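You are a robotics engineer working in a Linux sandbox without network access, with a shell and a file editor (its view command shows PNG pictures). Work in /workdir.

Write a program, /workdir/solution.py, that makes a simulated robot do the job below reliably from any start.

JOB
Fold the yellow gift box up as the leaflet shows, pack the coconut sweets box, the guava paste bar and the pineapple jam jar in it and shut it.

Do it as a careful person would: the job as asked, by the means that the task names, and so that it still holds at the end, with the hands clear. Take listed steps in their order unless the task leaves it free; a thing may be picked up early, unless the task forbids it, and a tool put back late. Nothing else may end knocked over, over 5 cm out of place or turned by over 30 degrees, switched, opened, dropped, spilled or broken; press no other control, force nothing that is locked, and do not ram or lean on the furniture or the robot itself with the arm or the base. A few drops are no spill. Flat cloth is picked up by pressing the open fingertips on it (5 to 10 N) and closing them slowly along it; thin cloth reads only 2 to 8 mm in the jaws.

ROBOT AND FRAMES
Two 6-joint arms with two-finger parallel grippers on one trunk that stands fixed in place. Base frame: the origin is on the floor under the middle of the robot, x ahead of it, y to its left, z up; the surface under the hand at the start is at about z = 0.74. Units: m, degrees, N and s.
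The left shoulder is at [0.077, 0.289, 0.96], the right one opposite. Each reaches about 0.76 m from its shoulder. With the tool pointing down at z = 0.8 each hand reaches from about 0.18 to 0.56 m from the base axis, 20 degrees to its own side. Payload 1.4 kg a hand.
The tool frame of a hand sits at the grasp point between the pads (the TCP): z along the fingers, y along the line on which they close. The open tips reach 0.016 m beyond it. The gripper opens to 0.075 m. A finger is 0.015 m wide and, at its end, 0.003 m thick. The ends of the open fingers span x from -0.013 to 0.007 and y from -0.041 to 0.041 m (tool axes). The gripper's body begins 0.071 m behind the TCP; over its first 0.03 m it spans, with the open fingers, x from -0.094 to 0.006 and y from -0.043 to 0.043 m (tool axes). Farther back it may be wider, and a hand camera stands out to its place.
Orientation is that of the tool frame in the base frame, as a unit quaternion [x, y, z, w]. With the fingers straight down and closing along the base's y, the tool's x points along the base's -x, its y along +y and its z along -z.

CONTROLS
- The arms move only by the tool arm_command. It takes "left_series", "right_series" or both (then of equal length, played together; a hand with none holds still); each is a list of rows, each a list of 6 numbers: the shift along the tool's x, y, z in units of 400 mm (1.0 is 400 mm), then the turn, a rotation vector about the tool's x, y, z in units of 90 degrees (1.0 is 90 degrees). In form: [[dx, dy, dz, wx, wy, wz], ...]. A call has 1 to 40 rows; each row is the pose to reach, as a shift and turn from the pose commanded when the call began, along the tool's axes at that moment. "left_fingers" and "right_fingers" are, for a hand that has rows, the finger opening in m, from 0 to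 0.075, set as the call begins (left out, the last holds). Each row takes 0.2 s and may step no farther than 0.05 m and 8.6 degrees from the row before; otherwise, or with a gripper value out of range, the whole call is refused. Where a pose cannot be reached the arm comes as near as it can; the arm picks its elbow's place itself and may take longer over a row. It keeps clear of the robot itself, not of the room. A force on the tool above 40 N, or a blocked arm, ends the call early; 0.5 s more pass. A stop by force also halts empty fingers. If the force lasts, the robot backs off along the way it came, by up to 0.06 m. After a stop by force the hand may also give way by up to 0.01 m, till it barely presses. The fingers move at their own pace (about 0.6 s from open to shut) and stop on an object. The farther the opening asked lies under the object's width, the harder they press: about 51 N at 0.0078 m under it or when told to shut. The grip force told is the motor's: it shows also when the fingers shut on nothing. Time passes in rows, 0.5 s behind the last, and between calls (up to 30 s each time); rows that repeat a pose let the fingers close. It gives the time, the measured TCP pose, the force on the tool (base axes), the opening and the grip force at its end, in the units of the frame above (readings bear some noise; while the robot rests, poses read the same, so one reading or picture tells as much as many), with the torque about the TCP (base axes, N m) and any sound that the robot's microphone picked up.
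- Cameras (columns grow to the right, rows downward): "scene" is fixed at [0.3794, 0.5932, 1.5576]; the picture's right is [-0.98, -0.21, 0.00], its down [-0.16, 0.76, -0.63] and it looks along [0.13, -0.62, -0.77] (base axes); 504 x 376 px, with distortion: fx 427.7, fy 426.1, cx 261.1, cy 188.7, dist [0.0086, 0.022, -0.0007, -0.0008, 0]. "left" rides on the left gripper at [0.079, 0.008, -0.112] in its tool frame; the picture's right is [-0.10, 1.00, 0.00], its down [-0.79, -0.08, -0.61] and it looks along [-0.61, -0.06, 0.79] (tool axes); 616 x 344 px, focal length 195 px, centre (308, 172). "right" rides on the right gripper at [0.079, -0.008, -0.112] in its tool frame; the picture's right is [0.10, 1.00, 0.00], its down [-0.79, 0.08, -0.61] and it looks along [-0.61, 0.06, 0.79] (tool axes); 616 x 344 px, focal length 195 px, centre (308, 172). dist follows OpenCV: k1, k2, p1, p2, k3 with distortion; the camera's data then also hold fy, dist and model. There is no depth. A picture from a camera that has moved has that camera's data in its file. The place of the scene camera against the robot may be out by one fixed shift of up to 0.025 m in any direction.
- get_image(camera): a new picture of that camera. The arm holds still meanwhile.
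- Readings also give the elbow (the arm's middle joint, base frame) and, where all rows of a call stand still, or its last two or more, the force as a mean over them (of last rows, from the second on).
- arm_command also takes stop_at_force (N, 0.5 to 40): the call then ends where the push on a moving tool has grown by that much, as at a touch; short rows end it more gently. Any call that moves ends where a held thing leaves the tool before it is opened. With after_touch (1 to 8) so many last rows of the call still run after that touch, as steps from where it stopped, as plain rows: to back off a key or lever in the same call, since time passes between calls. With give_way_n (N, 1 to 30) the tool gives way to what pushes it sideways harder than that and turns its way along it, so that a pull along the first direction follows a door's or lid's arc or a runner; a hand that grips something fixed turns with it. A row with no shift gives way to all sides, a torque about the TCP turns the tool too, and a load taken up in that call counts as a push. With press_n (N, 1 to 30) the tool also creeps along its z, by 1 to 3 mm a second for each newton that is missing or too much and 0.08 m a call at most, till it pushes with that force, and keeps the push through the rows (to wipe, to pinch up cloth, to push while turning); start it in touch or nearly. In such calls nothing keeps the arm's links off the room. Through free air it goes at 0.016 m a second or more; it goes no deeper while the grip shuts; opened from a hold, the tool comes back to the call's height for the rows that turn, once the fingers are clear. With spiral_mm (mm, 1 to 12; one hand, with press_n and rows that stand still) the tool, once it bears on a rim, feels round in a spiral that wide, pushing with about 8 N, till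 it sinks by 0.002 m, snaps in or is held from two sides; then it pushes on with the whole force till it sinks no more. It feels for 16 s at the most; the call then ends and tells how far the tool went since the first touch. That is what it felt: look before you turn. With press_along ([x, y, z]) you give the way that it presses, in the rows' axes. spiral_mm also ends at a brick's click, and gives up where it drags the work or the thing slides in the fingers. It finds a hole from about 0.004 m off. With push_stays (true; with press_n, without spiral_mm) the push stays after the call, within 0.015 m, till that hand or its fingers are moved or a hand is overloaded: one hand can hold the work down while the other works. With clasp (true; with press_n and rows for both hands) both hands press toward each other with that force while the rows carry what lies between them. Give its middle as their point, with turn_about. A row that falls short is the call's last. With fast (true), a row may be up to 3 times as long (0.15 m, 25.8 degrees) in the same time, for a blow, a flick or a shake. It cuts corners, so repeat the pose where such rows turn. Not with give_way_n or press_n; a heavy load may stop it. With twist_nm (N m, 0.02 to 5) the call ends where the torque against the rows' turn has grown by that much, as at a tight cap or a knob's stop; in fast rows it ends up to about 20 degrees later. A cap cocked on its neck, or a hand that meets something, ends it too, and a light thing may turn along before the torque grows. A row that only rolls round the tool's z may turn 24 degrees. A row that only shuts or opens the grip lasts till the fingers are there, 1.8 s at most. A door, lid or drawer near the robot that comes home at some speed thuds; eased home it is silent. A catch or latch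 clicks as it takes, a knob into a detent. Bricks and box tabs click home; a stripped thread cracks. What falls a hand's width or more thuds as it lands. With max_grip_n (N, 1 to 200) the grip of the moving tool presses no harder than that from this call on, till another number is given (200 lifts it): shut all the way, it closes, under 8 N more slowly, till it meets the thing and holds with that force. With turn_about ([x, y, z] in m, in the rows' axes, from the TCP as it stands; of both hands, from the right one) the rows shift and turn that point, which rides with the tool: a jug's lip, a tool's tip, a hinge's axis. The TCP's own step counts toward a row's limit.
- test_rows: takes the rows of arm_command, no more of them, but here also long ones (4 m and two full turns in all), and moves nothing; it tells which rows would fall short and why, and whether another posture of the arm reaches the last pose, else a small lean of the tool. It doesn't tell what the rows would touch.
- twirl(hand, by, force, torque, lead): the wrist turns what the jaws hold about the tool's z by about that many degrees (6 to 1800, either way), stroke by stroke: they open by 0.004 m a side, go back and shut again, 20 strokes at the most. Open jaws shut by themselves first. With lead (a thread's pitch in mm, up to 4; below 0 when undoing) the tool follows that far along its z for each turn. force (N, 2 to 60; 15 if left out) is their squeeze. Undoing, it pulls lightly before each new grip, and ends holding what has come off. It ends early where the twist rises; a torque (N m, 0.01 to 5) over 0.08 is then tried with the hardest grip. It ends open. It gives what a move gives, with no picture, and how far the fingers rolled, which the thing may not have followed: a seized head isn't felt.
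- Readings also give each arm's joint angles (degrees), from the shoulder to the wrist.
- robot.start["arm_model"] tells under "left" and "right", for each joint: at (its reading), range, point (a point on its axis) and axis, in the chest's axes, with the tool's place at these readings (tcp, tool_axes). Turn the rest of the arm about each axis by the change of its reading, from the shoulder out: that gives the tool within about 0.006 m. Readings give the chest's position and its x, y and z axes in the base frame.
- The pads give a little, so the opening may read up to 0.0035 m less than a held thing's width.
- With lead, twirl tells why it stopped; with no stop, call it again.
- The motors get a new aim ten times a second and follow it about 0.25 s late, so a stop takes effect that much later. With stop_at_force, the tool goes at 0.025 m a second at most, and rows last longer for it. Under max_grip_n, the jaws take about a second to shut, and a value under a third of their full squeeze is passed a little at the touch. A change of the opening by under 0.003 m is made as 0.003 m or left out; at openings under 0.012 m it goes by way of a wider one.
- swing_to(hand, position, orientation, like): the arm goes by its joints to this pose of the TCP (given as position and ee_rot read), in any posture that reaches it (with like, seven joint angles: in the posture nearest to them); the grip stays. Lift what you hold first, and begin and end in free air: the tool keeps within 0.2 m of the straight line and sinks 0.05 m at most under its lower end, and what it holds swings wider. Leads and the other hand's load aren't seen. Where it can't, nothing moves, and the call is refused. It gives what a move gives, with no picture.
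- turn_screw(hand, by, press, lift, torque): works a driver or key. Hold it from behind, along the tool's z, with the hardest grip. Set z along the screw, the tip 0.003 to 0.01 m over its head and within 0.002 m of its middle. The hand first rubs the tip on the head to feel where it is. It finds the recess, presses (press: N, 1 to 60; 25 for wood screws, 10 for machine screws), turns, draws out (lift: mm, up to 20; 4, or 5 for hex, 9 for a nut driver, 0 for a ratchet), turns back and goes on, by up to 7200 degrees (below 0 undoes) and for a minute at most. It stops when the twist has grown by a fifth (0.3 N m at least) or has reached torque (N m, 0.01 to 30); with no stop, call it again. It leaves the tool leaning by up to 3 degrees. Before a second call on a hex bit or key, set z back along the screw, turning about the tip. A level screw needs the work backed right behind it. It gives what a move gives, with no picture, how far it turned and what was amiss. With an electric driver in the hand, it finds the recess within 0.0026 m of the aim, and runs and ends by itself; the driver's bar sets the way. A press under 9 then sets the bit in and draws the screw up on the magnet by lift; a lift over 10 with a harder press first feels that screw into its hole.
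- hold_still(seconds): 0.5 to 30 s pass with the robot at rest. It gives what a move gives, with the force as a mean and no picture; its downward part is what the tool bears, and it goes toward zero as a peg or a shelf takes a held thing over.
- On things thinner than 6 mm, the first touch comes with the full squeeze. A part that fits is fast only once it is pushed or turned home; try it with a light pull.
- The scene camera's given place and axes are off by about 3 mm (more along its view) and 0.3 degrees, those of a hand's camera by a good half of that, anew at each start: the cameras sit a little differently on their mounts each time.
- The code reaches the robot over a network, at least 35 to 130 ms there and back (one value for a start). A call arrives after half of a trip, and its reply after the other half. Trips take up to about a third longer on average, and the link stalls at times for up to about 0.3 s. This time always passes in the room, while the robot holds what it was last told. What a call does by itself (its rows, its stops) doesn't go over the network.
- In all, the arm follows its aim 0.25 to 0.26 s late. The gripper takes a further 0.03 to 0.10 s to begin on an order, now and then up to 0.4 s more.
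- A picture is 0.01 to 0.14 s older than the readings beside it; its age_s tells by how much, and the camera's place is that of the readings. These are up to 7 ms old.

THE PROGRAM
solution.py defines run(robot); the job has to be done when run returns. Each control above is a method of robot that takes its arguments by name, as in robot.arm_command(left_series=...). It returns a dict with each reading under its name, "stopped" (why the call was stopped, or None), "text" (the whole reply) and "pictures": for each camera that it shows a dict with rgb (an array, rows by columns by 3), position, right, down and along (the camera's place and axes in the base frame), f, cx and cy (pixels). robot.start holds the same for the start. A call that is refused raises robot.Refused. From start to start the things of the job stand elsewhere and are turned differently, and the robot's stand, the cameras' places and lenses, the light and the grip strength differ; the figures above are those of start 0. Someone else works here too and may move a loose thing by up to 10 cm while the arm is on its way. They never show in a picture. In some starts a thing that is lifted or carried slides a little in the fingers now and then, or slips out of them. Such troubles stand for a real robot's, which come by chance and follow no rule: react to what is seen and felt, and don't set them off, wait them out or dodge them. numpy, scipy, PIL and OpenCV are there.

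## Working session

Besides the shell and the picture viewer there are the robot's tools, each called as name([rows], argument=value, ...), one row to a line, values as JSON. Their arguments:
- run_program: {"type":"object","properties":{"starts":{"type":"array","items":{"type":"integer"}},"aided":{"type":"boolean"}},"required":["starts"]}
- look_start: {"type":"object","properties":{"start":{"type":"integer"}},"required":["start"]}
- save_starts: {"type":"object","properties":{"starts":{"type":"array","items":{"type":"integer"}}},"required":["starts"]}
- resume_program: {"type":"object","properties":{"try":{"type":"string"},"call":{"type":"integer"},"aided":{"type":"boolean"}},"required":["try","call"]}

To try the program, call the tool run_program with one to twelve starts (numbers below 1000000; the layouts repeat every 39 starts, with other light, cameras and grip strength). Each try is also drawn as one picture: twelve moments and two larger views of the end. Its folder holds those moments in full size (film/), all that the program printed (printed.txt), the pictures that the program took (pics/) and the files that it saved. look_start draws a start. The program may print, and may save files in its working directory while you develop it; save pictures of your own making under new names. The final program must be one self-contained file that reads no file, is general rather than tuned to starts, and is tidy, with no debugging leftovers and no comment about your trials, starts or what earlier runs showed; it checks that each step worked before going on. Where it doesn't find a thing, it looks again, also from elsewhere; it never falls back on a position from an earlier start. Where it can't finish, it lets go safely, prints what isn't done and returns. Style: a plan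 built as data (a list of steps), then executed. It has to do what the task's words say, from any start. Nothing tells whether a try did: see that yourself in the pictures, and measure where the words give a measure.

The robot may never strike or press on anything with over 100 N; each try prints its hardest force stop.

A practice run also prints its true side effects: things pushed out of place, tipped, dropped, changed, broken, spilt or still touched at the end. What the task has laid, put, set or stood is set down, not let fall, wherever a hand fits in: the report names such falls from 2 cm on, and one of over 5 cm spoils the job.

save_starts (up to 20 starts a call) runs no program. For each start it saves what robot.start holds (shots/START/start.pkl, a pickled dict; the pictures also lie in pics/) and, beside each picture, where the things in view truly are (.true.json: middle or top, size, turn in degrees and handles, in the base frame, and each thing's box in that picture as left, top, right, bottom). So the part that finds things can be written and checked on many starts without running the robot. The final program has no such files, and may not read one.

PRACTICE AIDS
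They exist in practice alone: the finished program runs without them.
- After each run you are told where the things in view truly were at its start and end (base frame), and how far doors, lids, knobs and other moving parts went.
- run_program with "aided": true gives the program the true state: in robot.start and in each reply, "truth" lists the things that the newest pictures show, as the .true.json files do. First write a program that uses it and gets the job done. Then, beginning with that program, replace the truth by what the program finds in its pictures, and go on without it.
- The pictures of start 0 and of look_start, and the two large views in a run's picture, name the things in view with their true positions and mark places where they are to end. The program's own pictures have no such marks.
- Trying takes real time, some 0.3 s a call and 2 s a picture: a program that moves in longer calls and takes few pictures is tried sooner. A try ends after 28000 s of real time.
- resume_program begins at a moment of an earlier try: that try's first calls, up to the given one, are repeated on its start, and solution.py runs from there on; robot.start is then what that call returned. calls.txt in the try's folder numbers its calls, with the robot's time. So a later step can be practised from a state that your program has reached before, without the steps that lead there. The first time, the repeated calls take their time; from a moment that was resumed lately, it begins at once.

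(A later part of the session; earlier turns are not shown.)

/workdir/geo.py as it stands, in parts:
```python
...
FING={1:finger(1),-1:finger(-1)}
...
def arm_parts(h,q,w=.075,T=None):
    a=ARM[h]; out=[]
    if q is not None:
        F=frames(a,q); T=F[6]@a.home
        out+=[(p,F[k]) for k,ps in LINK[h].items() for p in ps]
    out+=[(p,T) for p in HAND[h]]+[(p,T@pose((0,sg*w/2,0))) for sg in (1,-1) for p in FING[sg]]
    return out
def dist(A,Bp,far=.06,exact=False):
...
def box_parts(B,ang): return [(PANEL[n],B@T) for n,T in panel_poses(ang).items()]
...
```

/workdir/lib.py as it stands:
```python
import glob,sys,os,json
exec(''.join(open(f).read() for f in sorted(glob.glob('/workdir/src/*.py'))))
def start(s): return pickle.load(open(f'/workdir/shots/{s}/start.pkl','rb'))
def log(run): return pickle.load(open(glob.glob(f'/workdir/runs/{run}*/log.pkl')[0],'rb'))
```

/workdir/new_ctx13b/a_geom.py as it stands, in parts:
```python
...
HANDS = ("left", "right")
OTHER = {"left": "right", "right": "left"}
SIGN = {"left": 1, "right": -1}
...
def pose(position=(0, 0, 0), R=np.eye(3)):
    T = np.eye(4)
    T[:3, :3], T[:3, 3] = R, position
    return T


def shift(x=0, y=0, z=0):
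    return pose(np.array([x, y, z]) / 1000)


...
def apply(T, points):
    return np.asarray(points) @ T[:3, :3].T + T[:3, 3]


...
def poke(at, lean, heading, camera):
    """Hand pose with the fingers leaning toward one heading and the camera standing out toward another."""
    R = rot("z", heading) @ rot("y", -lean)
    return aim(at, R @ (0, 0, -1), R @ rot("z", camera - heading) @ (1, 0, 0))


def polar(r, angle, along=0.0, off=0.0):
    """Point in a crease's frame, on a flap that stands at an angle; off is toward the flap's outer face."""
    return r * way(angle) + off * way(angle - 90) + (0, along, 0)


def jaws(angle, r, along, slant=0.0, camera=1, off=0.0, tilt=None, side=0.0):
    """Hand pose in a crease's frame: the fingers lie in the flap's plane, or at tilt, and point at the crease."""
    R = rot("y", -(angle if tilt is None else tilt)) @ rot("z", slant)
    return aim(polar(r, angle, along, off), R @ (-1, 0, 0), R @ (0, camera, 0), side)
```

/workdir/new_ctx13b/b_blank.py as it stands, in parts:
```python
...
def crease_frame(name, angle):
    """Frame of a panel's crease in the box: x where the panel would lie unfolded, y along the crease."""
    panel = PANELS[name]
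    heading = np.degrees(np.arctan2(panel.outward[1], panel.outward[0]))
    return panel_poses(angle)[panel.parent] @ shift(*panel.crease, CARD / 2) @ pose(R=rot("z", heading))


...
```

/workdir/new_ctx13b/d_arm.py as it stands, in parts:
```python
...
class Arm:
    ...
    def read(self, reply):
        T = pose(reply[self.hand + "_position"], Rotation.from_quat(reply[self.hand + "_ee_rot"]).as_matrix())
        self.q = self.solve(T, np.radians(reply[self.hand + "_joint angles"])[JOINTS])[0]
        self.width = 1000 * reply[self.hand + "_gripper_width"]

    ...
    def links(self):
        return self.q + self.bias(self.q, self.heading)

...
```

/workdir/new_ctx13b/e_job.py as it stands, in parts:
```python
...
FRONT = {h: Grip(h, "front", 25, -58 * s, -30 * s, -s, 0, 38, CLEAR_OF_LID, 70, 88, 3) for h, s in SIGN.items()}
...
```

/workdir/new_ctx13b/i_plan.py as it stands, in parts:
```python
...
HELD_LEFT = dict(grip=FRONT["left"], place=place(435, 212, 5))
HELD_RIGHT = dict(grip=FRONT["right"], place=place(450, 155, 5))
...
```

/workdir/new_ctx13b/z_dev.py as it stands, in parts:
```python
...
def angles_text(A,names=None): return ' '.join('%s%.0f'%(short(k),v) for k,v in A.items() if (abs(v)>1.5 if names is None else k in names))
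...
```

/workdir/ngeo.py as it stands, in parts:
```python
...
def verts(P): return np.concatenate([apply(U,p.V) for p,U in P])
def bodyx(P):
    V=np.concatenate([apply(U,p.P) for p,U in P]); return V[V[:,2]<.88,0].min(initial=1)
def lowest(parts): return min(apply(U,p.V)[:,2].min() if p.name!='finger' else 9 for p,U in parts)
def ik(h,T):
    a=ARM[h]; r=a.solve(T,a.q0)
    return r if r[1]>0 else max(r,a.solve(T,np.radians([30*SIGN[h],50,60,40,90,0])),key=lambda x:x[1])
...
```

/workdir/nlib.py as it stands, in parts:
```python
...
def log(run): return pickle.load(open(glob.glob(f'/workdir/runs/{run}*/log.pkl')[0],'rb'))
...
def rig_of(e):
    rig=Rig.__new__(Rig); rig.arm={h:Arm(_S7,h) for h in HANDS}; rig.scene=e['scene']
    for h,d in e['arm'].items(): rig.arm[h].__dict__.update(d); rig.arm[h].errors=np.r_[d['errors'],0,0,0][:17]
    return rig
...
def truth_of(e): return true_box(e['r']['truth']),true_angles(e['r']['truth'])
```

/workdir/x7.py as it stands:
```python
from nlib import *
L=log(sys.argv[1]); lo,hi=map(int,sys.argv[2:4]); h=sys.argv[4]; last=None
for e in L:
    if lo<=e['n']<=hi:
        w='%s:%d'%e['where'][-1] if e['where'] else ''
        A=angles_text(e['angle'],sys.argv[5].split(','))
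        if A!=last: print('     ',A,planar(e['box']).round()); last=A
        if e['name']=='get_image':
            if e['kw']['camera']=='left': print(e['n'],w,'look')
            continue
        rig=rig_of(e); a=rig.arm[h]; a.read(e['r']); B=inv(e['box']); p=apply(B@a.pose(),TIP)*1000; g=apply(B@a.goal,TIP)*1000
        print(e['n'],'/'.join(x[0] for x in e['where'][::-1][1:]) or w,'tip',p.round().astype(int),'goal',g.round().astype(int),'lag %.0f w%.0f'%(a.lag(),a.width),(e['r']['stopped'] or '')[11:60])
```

View /workdir/v/a.png

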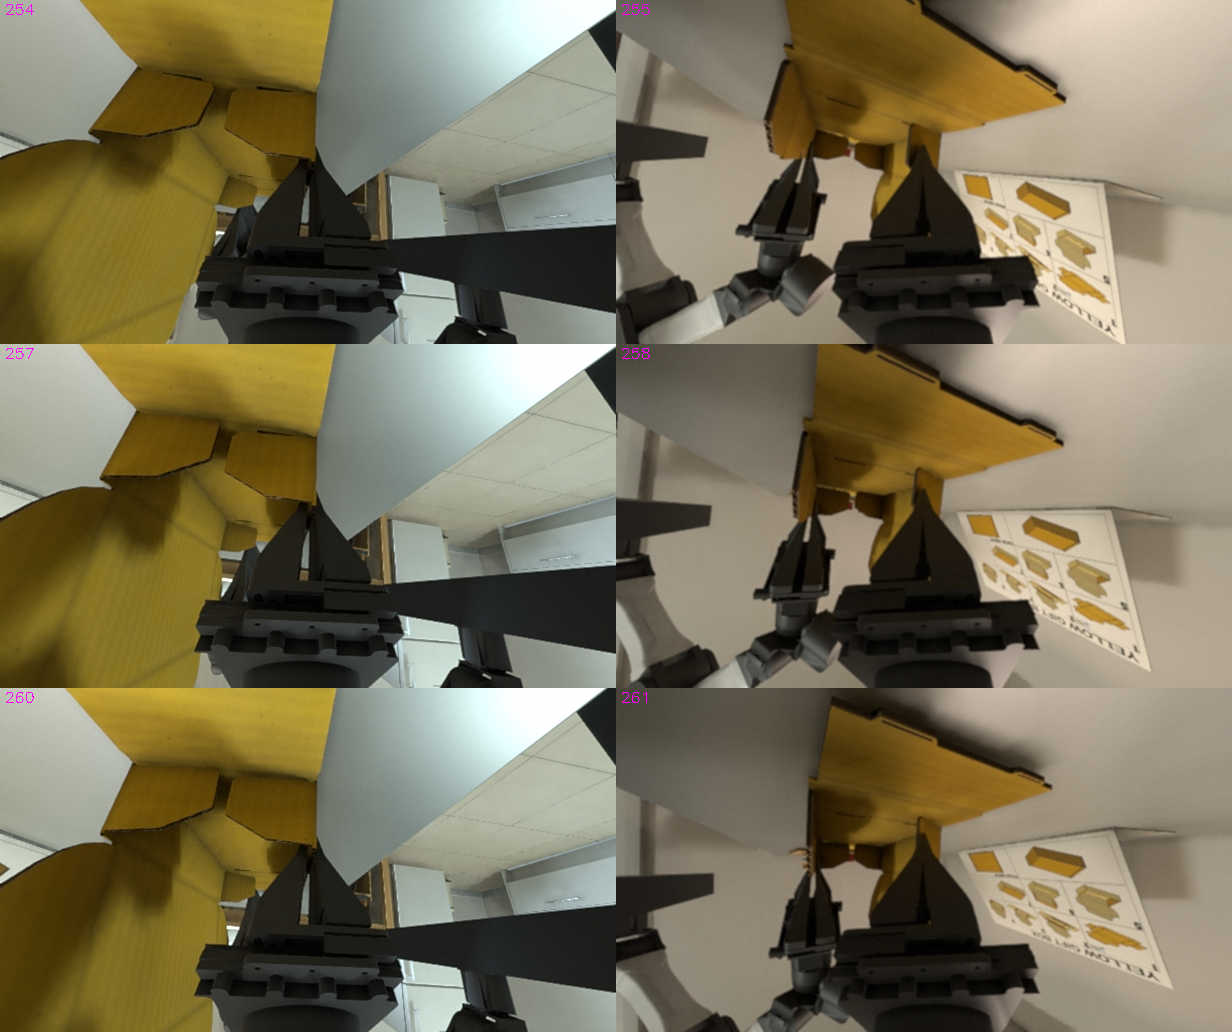

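```bash
cd /workdir && grep -n "HAND\b\|Part(" geo.py | head -20; cat > x11.py <<'E'
from ngeo import *
L={e['n']:e for e in log('108_start249')}; ang={}
for n in (243,247,248,249,250,251,252,253,256,259,262,265,268):
    e=L[n]; rig=rig_of(e); B,A=truth_of(e); P={}; ang={**e['angle'],**ang,**A}
    a=rig.arm['left']; a.read(e['r']); P=[(p,pose(a.errors[14:])@U) for p,U in arm_parts('left',a.links(),a.width/1000)]
    B=shift(-7,-1,0)@B; W=[p for p in box_parts(B,ang) if p[0].name=='left wing']
    out=[]
    for p in P:
        d=dist([p],W,far=.04)
        if d[1]: out.append('%s %.0f'%(d[1],d[0]*1000))
    V=apply(inv(a.pose()),verts(W))*1000
    print(n,angles_text(ang,['back','lid','left wing','left back ear']),out,'wing corners in tool',V[[4,6]].round().tolist())
E
python3 x11.py
```

```text
21:def finger(sg): return [Part('finger',np.array([(x,sg*y,z) for z,x0,t in SEC[i:j] for x in (x0,6) for y in (0,t)])/1000,.002 if i==0 else .004) for i,j in ((0,3),(2,4),(3,5))]
25:    return [Part('body',boxpts((-98,6),(-43,43),(-55,-85))/1000),Part('motor',cyl((-44,0,-85),(-44,0,-135),30)/1000,.006),
26:      Part('stick',cyl((-20,0,-120),(85,8*s,-122),6,6)/1000),Part('camera',(boxpts((-13,13),(-13,13),(-13,13))@rot('y',-38).T+(86,8*s,-121))/1000)]
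27:HAND={h:hand_parts(h) for h in HANDS}
32:    L[5]=[Part('j6',cyl(p[5]-ax[5]*.004,p5+ax[5]*.031,.031),.007)]
34:    L[4]=[Part('j5',cyl(p5+d*.033,p5+d*.097,.031),.007),Part('j45',np.r_[cyl(p[3]-ax[3]*.034,p[3]+ax[3]*.034,.031),cyl(p5+d*.04,p5+d*.06,.031)],.007)]
35:    L[3]=[Part('fore',cyl(p[3],p[2]+unit(np.cross(ax[2],p[3]-p[2]))*-.055*np.sign(np.cross(ax[2],p[3]-p[2])[2])*-1,.030),.01)]
36:    L[2]=[Part('upper',cyl(p[1],p[2],.032),.012)]
49:    out+=[(p,T) for p in HAND[h]]+[(p,T@pose((0,sg*w/2,0))) for sg in (1,-1) for p in FING[sg]]
64:PANEL={n:Part(n,np.array([(*p,z) for p in P for z in (0,CARD)]),.003) for n,P in POLY.items()}
83:TAB=[(Part('table',boxpts((.305,.8),(-.4,.5),(.72,.74)),.2),np.eye(4))]
243 back79 lid5 Lbe-13 Lw0 [] wing corners in tool [[-42.0, -60.0, 17.0], [-14.0, -46.0, 40.0]]
247 back79 lid5 Lbe-13 Lw0 ['body 33'] wing corners in tool [[-73.0, -80.0, -33.0], [-46.0, -66.0, -10.0]]
248 back79 lid5 Lbe2 Lw0 ['body 7', 'finger 39', 'finger 39', 'finger 39', 'finger 25', 'finger 22', 'finger 22'] wing corners in tool [[-83.0, -55.0, -58.0], [-55.0, -41.0, -36.0]]
249 back79 lid5 Lbe15 Lw0 ['body 3', 'finger 29', 'finger 29', 'finger 29', 'finger 22', 'finger 13', 'finger 13'] wing corners in tool [[-90.0, -44.0, -54.0], [-62.0, -30.0, -32.0]]
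250 back79 lid5 Lbe22 Lw0 ['body 2', 'finger 27', 'finger 22', 'finger 22', 'finger 20', 'finger 9', 'finger 7'] wing corners in tool [[-93.0, -37.0, -53.0], [-65.0, -23.0, -30.0]]
251 back79 lid5 Lbe30 Lw0 ['body 4', 'finger 25', 'finger 18', 'finger 16', 'finger 18', 'finger 9', 'finger 5'] wing corners in tool [[-96.0, -29.0, -51.0], [-68.0, -16.0, -28.0]]
252 back79 lid5 Lbe43 Lw0 ['body 7', 'motor 38', 'finger 20', 'finger 14', 'finger 11', 'finger 17', 'finger 14', 'finger 5'] wing corners in tool [[-101.0, -10.0, -47.0], [-71.0, 1.0, -25.0]]
253 back79 lid5 Lbe56 Lw0 ['body 6', 'motor 36', 'finger 17', 'finger 14', 'finger 6', 'finger 25', 'finger 21', 'finger 11'] wing corners in tool [[-103.0, 12.0, -48.0], [-73.0, 19.0, -26.0]]
256 back79 lid5 Lbe56 Lw0 ['body 12', 'finger 29', 'finger 23', 'finger 13', 'finger 38', 'finger 37', 'finger 31'] wing corners in tool [[-109.0, 29.0, -42.0], [-78.0, 32.0, -19.0]]
259 back79 lid5 Lbe53 Lw6 ['body 20', 'finger 34', 'finger 30', 'finger 21', 'finger 40'] wing corners in tool [[-106.0, 41.0, -34.0], [-75.0, 39.0, -11.0]]
262 back79 lid5 Lbe53 Lw17 ['body 22', 'finger 29', 'finger 27', 'finger 25', 'finger 35', 'finger 40'] wing corners in tool [[-100.0, 45.0, -32.0], [-69.0, 40.0, -10.0]]
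265 back89 lid5 Lbe92 Lw4 ['body 10', 'finger 36', 'finger 27'] wing corners in tool [[-78.0, 62.0, -57.0], [-49.0, 60.0, -31.0]]
268 back88 lid5 Lbe101 Lw4 ['body 20', 'finger 37'] wing corners in tool [[-66.0, 75.0, -60.0], [-38.0, 68.0, -35.0]]
```

```bash
cd /workdir; sed -n 1,20p geo.py; sed -n 38,82p geo.py
```

```text
"""offline collision model and viewer"""
from lib import *
from scipy.spatial import ConvexHull, cKDTree
S7=start(7); ARM={h:Arm(S7,h) for h in HANDS}
def boxpts(x,y,z): return np.array([(a,b,c) for a in x for b in y for c in z],float)
def cyl(a,b,r,n=12,r2=None):
    a,b=np.array(a,float),np.array(b,float); z=unit(b-a); x=unit(np.cross(z,[.3,.5,.81])); y=np.cross(z,x)
    t=np.linspace(0,2*np.pi,n,endpoint=False)[:,None]; ring=np.cos(t)*x+np.sin(t)*y
    return np.r_[a+ring*r,b+ring*(r2 or r)]
class Part:
    def __init__(s,name,V,gap_=.004):
        s.name=name; s.V=V; H=ConvexHull(V); s.eq=H.equations; s.tri=H.simplices; P=[V[H.vertices]]
        for t in s.tri:
            a,b,c=V[t]; n=int(max(norm(b-a),norm(c-a),norm(c-b))/gap_)+1
            i,j=np.meshgrid(np.arange(n+1),np.arange(n+1)); m=i+j<=n
            P.append(a+np.outer(i[m]/n,b-a)+np.outer(j[m]/n,c-a))
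        P=np.concatenate(P); _,k=np.unique(np.round(P/(gap_*.8)).astype(int),axis=0,return_index=True); s.P=np.r_[V[H.vertices],P[k]]
        s.eq=np.unique(np.round(s.eq,6),axis=0); s.c=V.mean(0); s.r=norm(V-s.c,axis=1).max()
    def sd(s,P): return (P@s.eq[:,:3].T+s.eq[:,3]).max(1)
SEC=[(15.5,-5,2),(0,-20,5),(-21,-42,11),(-35,-60,17),(-52,-96,24)]
LINK={h:link_parts(h) for h in HANDS}
def frames(a,q):
    R,t=np.eye(3),np.zeros(3); F=[np.eye(4)]
    for i in range(6):
        pt=R@a.points[i]+t; R=R@spin(a.axes[i]*(q[i]-a.q0[i])); t=pt-R@a.points[i]; F.append(pose(t,R))
    return F
def arm_parts(h,q,w=.075,T=None):
    a=ARM[h]; out=[]
    if q is not None:
        F=frames(a,q); T=F[6]@a.home
        out+=[(p,F[k]) for k,ps in LINK[h].items() for p in ps]
    out+=[(p,T) for p in HAND[h]]+[(p,T@pose((0,sg*w/2,0))) for sg in (1,-1) for p in FING[sg]]
    return out
def dist(A,Bp,far=.06,exact=False):
    best=(far,'','')
    for p,T in A:
        c=apply(T,p.c)
        for o,U in Bp:
            if norm(c-apply(U,o.c))-p.r-o.r>best[0]: continue
            X=inv(U)@T; P=apply(X,p.P); d=max(o.sd(P).min(),-1); 
            if d>best[0]: continue
            d2=p.sd(apply(inv(X),o.P)).min(); 
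            d=max(d,d2) if min(d,d2)>0 else min(d,d2)
            if exact and 0<d<best[0]: d=cKDTree(o.P).query(P)[0].min()
            if d<best[0]: best=(d,p.name,o.name)
    return best
PANEL={n:Part(n,np.array([(*p,z) for p in P for z in (0,CARD)]),.003) for n,P in POLY.items()}
def box_parts(B,ang): return [(PANEL[n],B@T) for n,T in panel_poses(ang).items()]
def render(items,eye,at,f=900,size=(640,480),up=(0,0,1)):
    z=unit(np.array(at)-eye); x=unit(np.cross(z,up)); y=np.cross(z,x); C=inv(pose(eye,np.stack([x,y,z],1)))
    W,H=size; im=np.full((H,W,3),225,np.uint8); zb=np.zeros((H,W))
    for parts,col in items:
        for p,T in parts:
            V=apply(C@T,p.V); px=V[:,:2]/V[:,2:]*f+[W/2,H/2]; tint=.85+.3*(sum(map(ord,p.name))*7%11)/11
            for t in p.tri:
                a=px[t]; x0,y0=np.maximum(np.floor(a.min(0)),0).astype(int); x1,y1=np.minimum(np.ceil(a.max(0))+1,(W,H)).astype(int)
                if x1<=x0 or y1<=y0 or V[t,2].min()<.02: continue
                M=np.c_[a,np.ones(3)]
                if abs(np.linalg.det(M))<1e-3: continue
                gx,gy=np.meshgrid(np.arange(x0,x1),np.arange(y0,y1)); b=np.stack([gx,gy,np.ones_like(gx)],-1)@inv(M)
                iz=b@(1/V[t,2]); m=(b.min(-1)>=-1e-6)&(iz>zb[y0:y1,x0:x1])
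                n=unit(np.cross(V[t[1]]-V[t[0]],V[t[2]]-V[t[0]])); sh=.45+.55*abs(n@unit([.3,.6,.74]))
                zb[y0:y1,x0:x1][m]=iz[m]; im[y0:y1,x0:x1][m]=np.clip(np.array(col)*sh*tint,0,255)
    e=np.abs(cv2.Laplacian(zb,-1))>.004; im[e]=im[e]//2
    return im
```

```bash
cd /workdir && cat > opt_ear.py <<'E'
from ngeo import *
from multiprocessing import Pool
BOX={'left':HELD_RIGHT['place'],'right':HELD_LEFT['place']}
def holder(side):
    h=OTHER[side]; g=FRONT[h]; T=BOX[side]@crease_frame('front',{})@jaws(88,g.r,g.along,g.slant,g.camera,0,88); return arm_parts(h,ik(h,T)[0],.003)
HOLD={s:holder(s) for s in HANDS}
def rate(side,ear,lean,heading,camera,r=36,off=4,up=0,u=78.5,cases=((77,0),(80,7),(85,5))):
    s=SIGN[side]; name=side+' back ear'; out={}
    def low(k,v): out[k]=min(out.get(k,99),v)
    for back,lid in cases:
        ang={'back':back,'lid':lid,'front':88,name:ear}
        p=1000*apply(crease_frame(name,ang),polar(r,ear,-s*u,off)/1000)+(0,0,up); T=BOX[side]@poke(p,lean,-s*heading,s*camera)
        q,m=ik(side,T); low('reach',m)
        if m<-90: return out
        P=arm_parts(side,q,0); Bp=box_parts(BOX[side],ang); pick=lambda *n:[b for b in Bp if b[0].name in n]
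        tips=[FING[1][0],FING[-1][0]]; rest=[x for x in P if x[0] not in tips]
        low('wing',1000*dist(P,pick(side+' wing','lid'),far=.03)[0])
        low('front',1000*dist(rest,pick('front',side+' front ear','back'),far=.03)[0])
        low('ear',1000*dist([x for x in rest if x[0] not in (FING[1][1],FING[-1][1])],pick(name),far=.03)[0])
        low('floor',1000*(lowest(P)-.743))
    low('arm',1000*dist(P,HOLD[side],far=.04)[0]); low('trunk',1000*(bodyx(P)-.165)); low('wall',1000*(verts(P)[:,1].min()+.49))
    return out
def show(first,last,knots=(30,130),mid=None):
    for side in HANDS:
        for ear,r,off,up in ((-12,88,15,70),(-12,75,28,10),(-12,40,28,0),(-12,38,10,0),*[(a,36,4,0) for a in (0,15,30,45,60,80,100,130,158)],(78,36,25,0),(78,36,55,50)):
            o=[np.interp(ear,knots,p) for p in (zip(first,last) if mid is None else zip(first,mid,last))]
            print(side,ear,r,off,np.round(o),{k:round(float(v)) for k,v in rate(side,ear,*o,r,off,up).items() if v<29})
if __name__=='__main__':
    t=time.time(); show((53,78,135),(52,55,105)); print(time.time()-t)
E
python3 opt_ear.py
```

```text
left -12 88 15 [ 53.  78. 135.] {'reach': 22}
left -12 75 28 [ 53.  78. 135.] {'floor': 23}
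left -12 40 28 [ 53.  78. 135.] {'wing': 10, 'ear': 22, 'floor': 15}
left -12 38 10 [ 53.  78. 135.] {'wing': 3, 'floor': 19}
left 0 36 4 [ 53.  78. 135.] {'wing': 5, 'floor': 22}
left 15 36 4 [ 53.  78. 135.] {'wing': 4, 'floor': 24}
left 30 36 4 [ 53.  78. 135.] {'wing': 4, 'floor': 25}
left 45 36 4 [ 53.  75. 130.] {'wing': -1, 'floor': 23}
left 60 36 4 [ 53.  71. 126.] {'wing': -1, 'floor': 23}
left 80 36 4 [ 52.  66. 120.] {'wing': -4, 'front': 26, 'floor': 24}
left 100 36 4 [ 52.  62. 114.] {'wing': 3, 'front': 15, 'floor': 26}
left 130 36 4 [ 52.  55. 105.] {'wing': 20, 'front': 12}
left 158 36 4 [ 52.  55. 105.] {'wing': 7, 'front': 19, 'ear': 24, 'floor': 28}
left 78 36 25 [ 53.  67. 121.] {'wing': 7, 'floor': 23}
left 78 36 55 [ 53.  67. 121.] {}
right -12 88 15 [ 53.  78. 135.] {}
right -12 75 28 [ 53.  78. 135.] {'floor': 23}
right -12 40 28 [ 53.  78. 135.] {'wing': 9, 'ear': 22, 'floor': 15}
right -12 38 10 [ 53.  78. 135.] {'wing': 3, 'floor': 19}
right 0 36 4 [ 53.  78. 135.] {'wing': 4, 'floor': 22}
right 15 36 4 [ 53.  78. 135.] {'wing': 4, 'floor': 24}
right 30 36 4 [ 53.  78. 135.] {'wing': 4, 'floor': 25}
right 45 36 4 [ 53.  75. 130.] {'wing': -1, 'floor': 23}
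right 60 36 4 [ 53.  71. 126.] {'wing': -1, 'floor': 23}
right 80 36 4 [ 52.  66. 120.] {'wing': -4, 'front': 26, 'floor': 24}
right 100 36 4 [ 52.  62. 114.] {'wing': 3, 'front': 15, 'floor': 26}
right 130 36 4 [ 52.  55. 105.] {'wing': 20, 'front': 12}
right 158 36 4 [ 52.  55. 105.] {'wing': 7, 'front': 19, 'ear': 24, 'floor': 28}
right 78 36 25 [ 53.  67. 121.] {'wing': 7, 'floor': 23}
right 78 36 55 [ 53.  67. 121.] {}
0.5372316837310791
```

```bash
cd /workdir && cat > opt_ear2.py <<'E'
from opt_ear import *
import itertools
PTS={'start':[(-12,40,28,0),(-12,38,10,0),(10,36,4,0)],'30':[(30,36,4,0)],'55':[(55,36,4,0)],'80':[(80,36,4,0)],'105':[(105,36,4,0)],'130':[(130,36,4,0)],'158':[(158,36,4,0)]}
def work(k):
    R=[]
    for lean,heading,camera in itertools.product((48,53,58,63,68),range(45,106,10),range(45,156,10)):
        m={}
        for side in ('left',):
            for p in PTS[k]:
                for kk,v in rate(side,p[0],lean,heading,camera,*p[1:],cases=((78,2),(84,6))).items(): m[kk]=min(m.get(kk,99),v)
        R.append((min(m.values()),lean,heading,camera,{a:round(float(b)) for a,b in m.items() if b<27}))
    return k,R
if __name__=='__main__':
    with Pool(2) as p: R=dict(p.map(work,list(PTS)))
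    pickle.dump(R,open('ear.pkl','wb'))
    for k,rs in R.items():
        print(k)
        for r in sorted(rs,key=lambda r:-r[0])[:6]: print('   ',*r[1:])
E
time python3 opt_ear2.py
```

```text
start
    53 85 155 {'reach': 24, 'wing': 19, 'ear': 25, 'floor': 23}
    58 85 155 {'reach': 20, 'wing': 26, 'ear': 25, 'floor': 16}
    53 75 155 {'wing': 16, 'ear': 22, 'floor': 26}
    58 85 145 {'reach': 22, 'wing': 18, 'ear': 25, 'floor': 14}
    58 75 155 {'wing': 23, 'ear': 22, 'floor': 14}
    48 85 155 {'reach': 26, 'wing': 13, 'ear': 26}
30
    58 55 85 {'floor': 25}
    53 45 95 {'wing': 24}
    58 45 95 {'wing': 26, 'front': 24, 'floor': 25}
    48 45 85 {'wing': 23, 'front': 27}
    53 55 85 {'wing': 23}
    53 45 85 {'front': 22}
55
    53 55 95 {'wing': 27, 'front': 24}
    48 55 85 {'wing': 25, 'front': 23}
    48 55 95 {'wing': 22, 'front': 27}
    53 65 85 {'reach': 26, 'wing': 22}
    48 55 75 {'reach': 21, 'wing': 26, 'front': 21}
    53 55 85 {'front': 20}
80
    53 65 95 {'wing': 22, 'front': 21}
    53 65 85 {'wing': 24, 'front': 21}
    48 65 85 {'wing': 21, 'front': 23}
    48 65 75 {'reach': 19, 'wing': 22, 'front': 21}
    53 65 75 {'reach': 19, 'wing': 25, 'front': 19}
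    48 65 95 {'wing': 19, 'front': 23}
105
    48 65 85 {'wing': 19, 'front': 21}
    48 65 75 {'reach': 23, 'wing': 20, 'front': 19}
    48 65 95 {'wing': 19, 'front': 20}
    53 65 85 {'wing': 22, 'front': 18}
    53 65 95 {'wing': 21, 'front': 17}
    58 65 85 {'wing': 25, 'front': 16, 'floor': 19}
130
    58 65 85 {'wing': 18, 'front': 19, 'floor': 18}
    48 55 85 {'wing': 23, 'front': 17}
    53 65 75 {'reach': 26, 'wing': 16, 'front': 18}
    48 55 95 {'wing': 23, 'front': 15}
    53 65 95 {'wing': 15, 'front': 20}
    53 65 85 {'wing': 15, 'front': 22}
158
    48 45 85 {'wing': 20, 'front': 19, 'arm': 22}
    48 45 95 {'wing': 19, 'front': 17, 'arm': 24}
    58 55 85 {'wing': 16, 'front': 16, 'floor': 25}
    58 55 95 {'wing': 15, 'front': 15, 'floor': 17}
    53 55 75 {'wing': 15, 'front': 18}
    48 45 105 {'wing': 14, 'front': 17, 'arm': 23}
real	0m33.080s
user	0m59.059s
sys	0m0.123s
```

```bash
cd /workdir && python3 - <<'E'
import pickle
R=pickle.load(open('ear.pkl','rb'))
for r in sorted([r for r in R['start'] if r[3]<=115],key=lambda r:-r[0])[:14]: print(*r[1:])
E
cat > opt_ear3.py <<'E'
from opt_ear import *
from scipy.optimize import differential_evolution
PT=[(-12,75,28,10),(-12,40,28,0),(-12,38,10,0),*[(a,36,4,0) for a in (0,15,30,45,60,80,100,130,158)]]
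def cost(x,knots):
    vals=[]
    for p in PT:
        o=[np.interp(p[0],knots,x[i::3]) for i in range(3)]
        m=rate('left',p[0],*o,*p[1:],cases=((78,2),(84,6))); m['floor']=m.get('floor',0)+2; m['reach']+=4; vals+=list(m.values())
    return np.log(np.sum(np.exp(-np.array(vals)/3)))*3
if __name__=='__main__':
    from scipy.optimize import minimize
    for x0,knots in (([60,75,80,53,60,88],(0,60)),([60,75,70,53,60,88],(30,130)),([58,65,85,53,60,88],(-12,45))):
        r=minimize(cost,x0,args=(knots,),method='Nelder-Mead',options=dict(maxfev=220,initial_simplex=np.array(x0)+np.r_[[np.zeros(6)],6*np.eye(6)])); print(knots,r.x.round(),-r.fun)
E
time python3 opt_ear3.py
```

```text
63 55 65 {'reach': 14, 'wing': 10, 'front': 12, 'ear': 18, 'floor': 9}
63 45 75 {'wing': 8, 'front': 10, 'ear': 17, 'floor': 9}
63 55 75 {'reach': 24, 'wing': 5, 'front': 23, 'ear': 18, 'floor': 12}
58 55 65 {'reach': 11, 'wing': 4, 'front': 16, 'ear': 18, 'floor': 16}
63 65 65 {'reach': 4, 'wing': 8, 'front': 26, 'ear': 20, 'floor': 12}
63 45 85 {'wing': 3, 'front': 21, 'ear': 17, 'floor': 12}
63 55 55 {'reach': 3, 'wing': 13, 'front': 4, 'ear': 18, 'floor': 7}
58 45 65 {'reach': 16, 'wing': 6, 'front': 3, 'ear': 17, 'floor': 14}
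58 45 75 {'reach': 26, 'wing': 2, 'front': 14, 'ear': 17, 'floor': 16}
68 45 75 {'reach': 23, 'wing': 12, 'front': 4, 'ear': 17, 'floor': 2}
68 55 65 {'reach': 17, 'wing': 16, 'front': 9, 'ear': 19, 'floor': 2}
63 65 75 {'reach': 15, 'wing': 3, 'ear': 20, 'floor': 2}
58 65 65 {'reach': 4, 'wing': 1, 'ear': 20, 'floor': 19}
53 85 115 {'wing': 1, 'ear': 25, 'floor': 12}
(0, 60) [60. 73. 77. 56. 59. 92.] -0.8615400587042831
(30, 130) [60. 73. 77. 46. 52. 99.] -0.9093059094071738
(-12, 45) [63. 53. 70. 40. 42. 85.] 6.2741310344582875
real	1m48.677s
user	1m48.788s
sys	0m0.039s
```

```bash
cd /workdir && cat > opt_ear4.py <<'E'
from opt_ear import *
from multiprocessing import Pool
import itertools
EARS=(0,15,30,45,60)
def work(ear):
    R={}
    for lean,heading,camera in itertools.product((50,54,58,62,66),range(45,106,10),range(75,166,10)):
        m=rate('left',ear,lean,heading,camera,38,cases=((78,2),(84,6))); m['floor']=m.get('floor',0)+2
        R[lean,heading,camera]=min(m.values())
    return R
if __name__=='__main__':
    with Pool(2) as p: R=dict(zip(EARS,p.map(work,EARS)))
    for ear,r in R.items():
        print(ear,end=': ')
        for c in range(75,166,10):
            k=max((k for k in r if k[2]==c),key=r.get); print('c%d=%.0f(%d,%d)'%(c,r[k],*k[:2]),end=' ')
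        print()
E
time python3 opt_ear4.py
```

```text
0: c75=22(62,55) c85=22(62,45) c95=16(58,45) c105=10(58,45) c115=8(58,45) c125=9(58,85) c135=14(58,85) c145=21(58,85) c155=25(58,85) c165=29(54,75) 
15: c75=22(62,55) c85=24(58,45) c95=23(58,45) c105=18(58,45) c115=12(58,45) c125=11(58,85) c135=16(58,85) c145=17(58,75) c155=26(58,85) c165=28(54,85) 
30: c75=20(54,55) c85=27(58,55) c95=26(54,45) c105=22(54,45) c115=14(54,45) c125=10(54,45) c135=12(58,75) c145=15(62,85) c155=22(58,85) c165=27(58,75) 
45: c75=20(50,55) c85=25(50,55) c95=26(54,55) c105=21(50,45) c115=16(54,45) c125=16(54,45) c135=14(54,45) c145=16(62,85) c155=23(62,85) c165=25(58,75) 
60: c75=19(50,55) c85=25(54,65) c95=22(50,55) c105=19(50,55) c115=14(50,45) c125=13(54,45) c135=14(54,45) c145=15(54,45) c155=17(62,75) c165=23(62,75) 
real	0m14.810s
user	0m24.150s
sys	0m0.088s
```

```bash
cd /workdir && cat > opt_ear5.py <<'E'
from opt_ear import *
from multiprocessing import Pool
from scipy.optimize import minimize
PT=[(-12,75,28,10),(-12,40,28,0),(-12,38,10,0),*[(a,36,4,0) for a in (0,10,20,30,40,50,60,70,80,100,130,158)]]
def cost(x,knots):
    vals=[]
    for p in PT:
        o=[np.interp(p[0],knots,x[i::3]) for i in range(3)]
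        m=rate('left',p[0],*o,*p[1:],cases=((78,2),(84,6))); m['floor']=m.get('floor',0)+1; m['reach']+=4; vals+=list(m.values())
    return np.log(np.sum(np.exp(-np.array(vals)/2)))*2
def work(a):
    x0,knots=a; n=len(x0)
    r=minimize(cost,x0,args=(knots,),method='Nelder-Mead',options=dict(maxfev=40*n,initial_simplex=np.array(x0)+np.r_[[np.zeros(n)],5*np.eye(n)])); print(knots,r.x.round(),-r.fun,flush=True)
if __name__=='__main__':
    with Pool(2) as p: p.map(work,[([57,83,148,55,55,95],(10,70)),([57,83,148,55,55,95],(30,90)),([57,83,148,55,55,95],(30,130)),([57,83,150,58,55,115,53,58,88],(10,55,110))],1)
E
time python3 opt_ear5.py
```

```text
(30, 90) [ 57.  46. 190.  54.  57.  99.] 8.083018774939278
(10, 70) [ 59.  47. 195.  52.  56.  87.] 8.513841071186931
(30, 130) [ 61.  45. 192.  42.  39.  90.] 8.061474850323817
(10, 55, 110) [ 56.  78. 181.  56.  50. 135.  37.  47.  63.] 8.19957736014071
real	2m3.060s
user	3m38.572s
sys	0m0.123s
```

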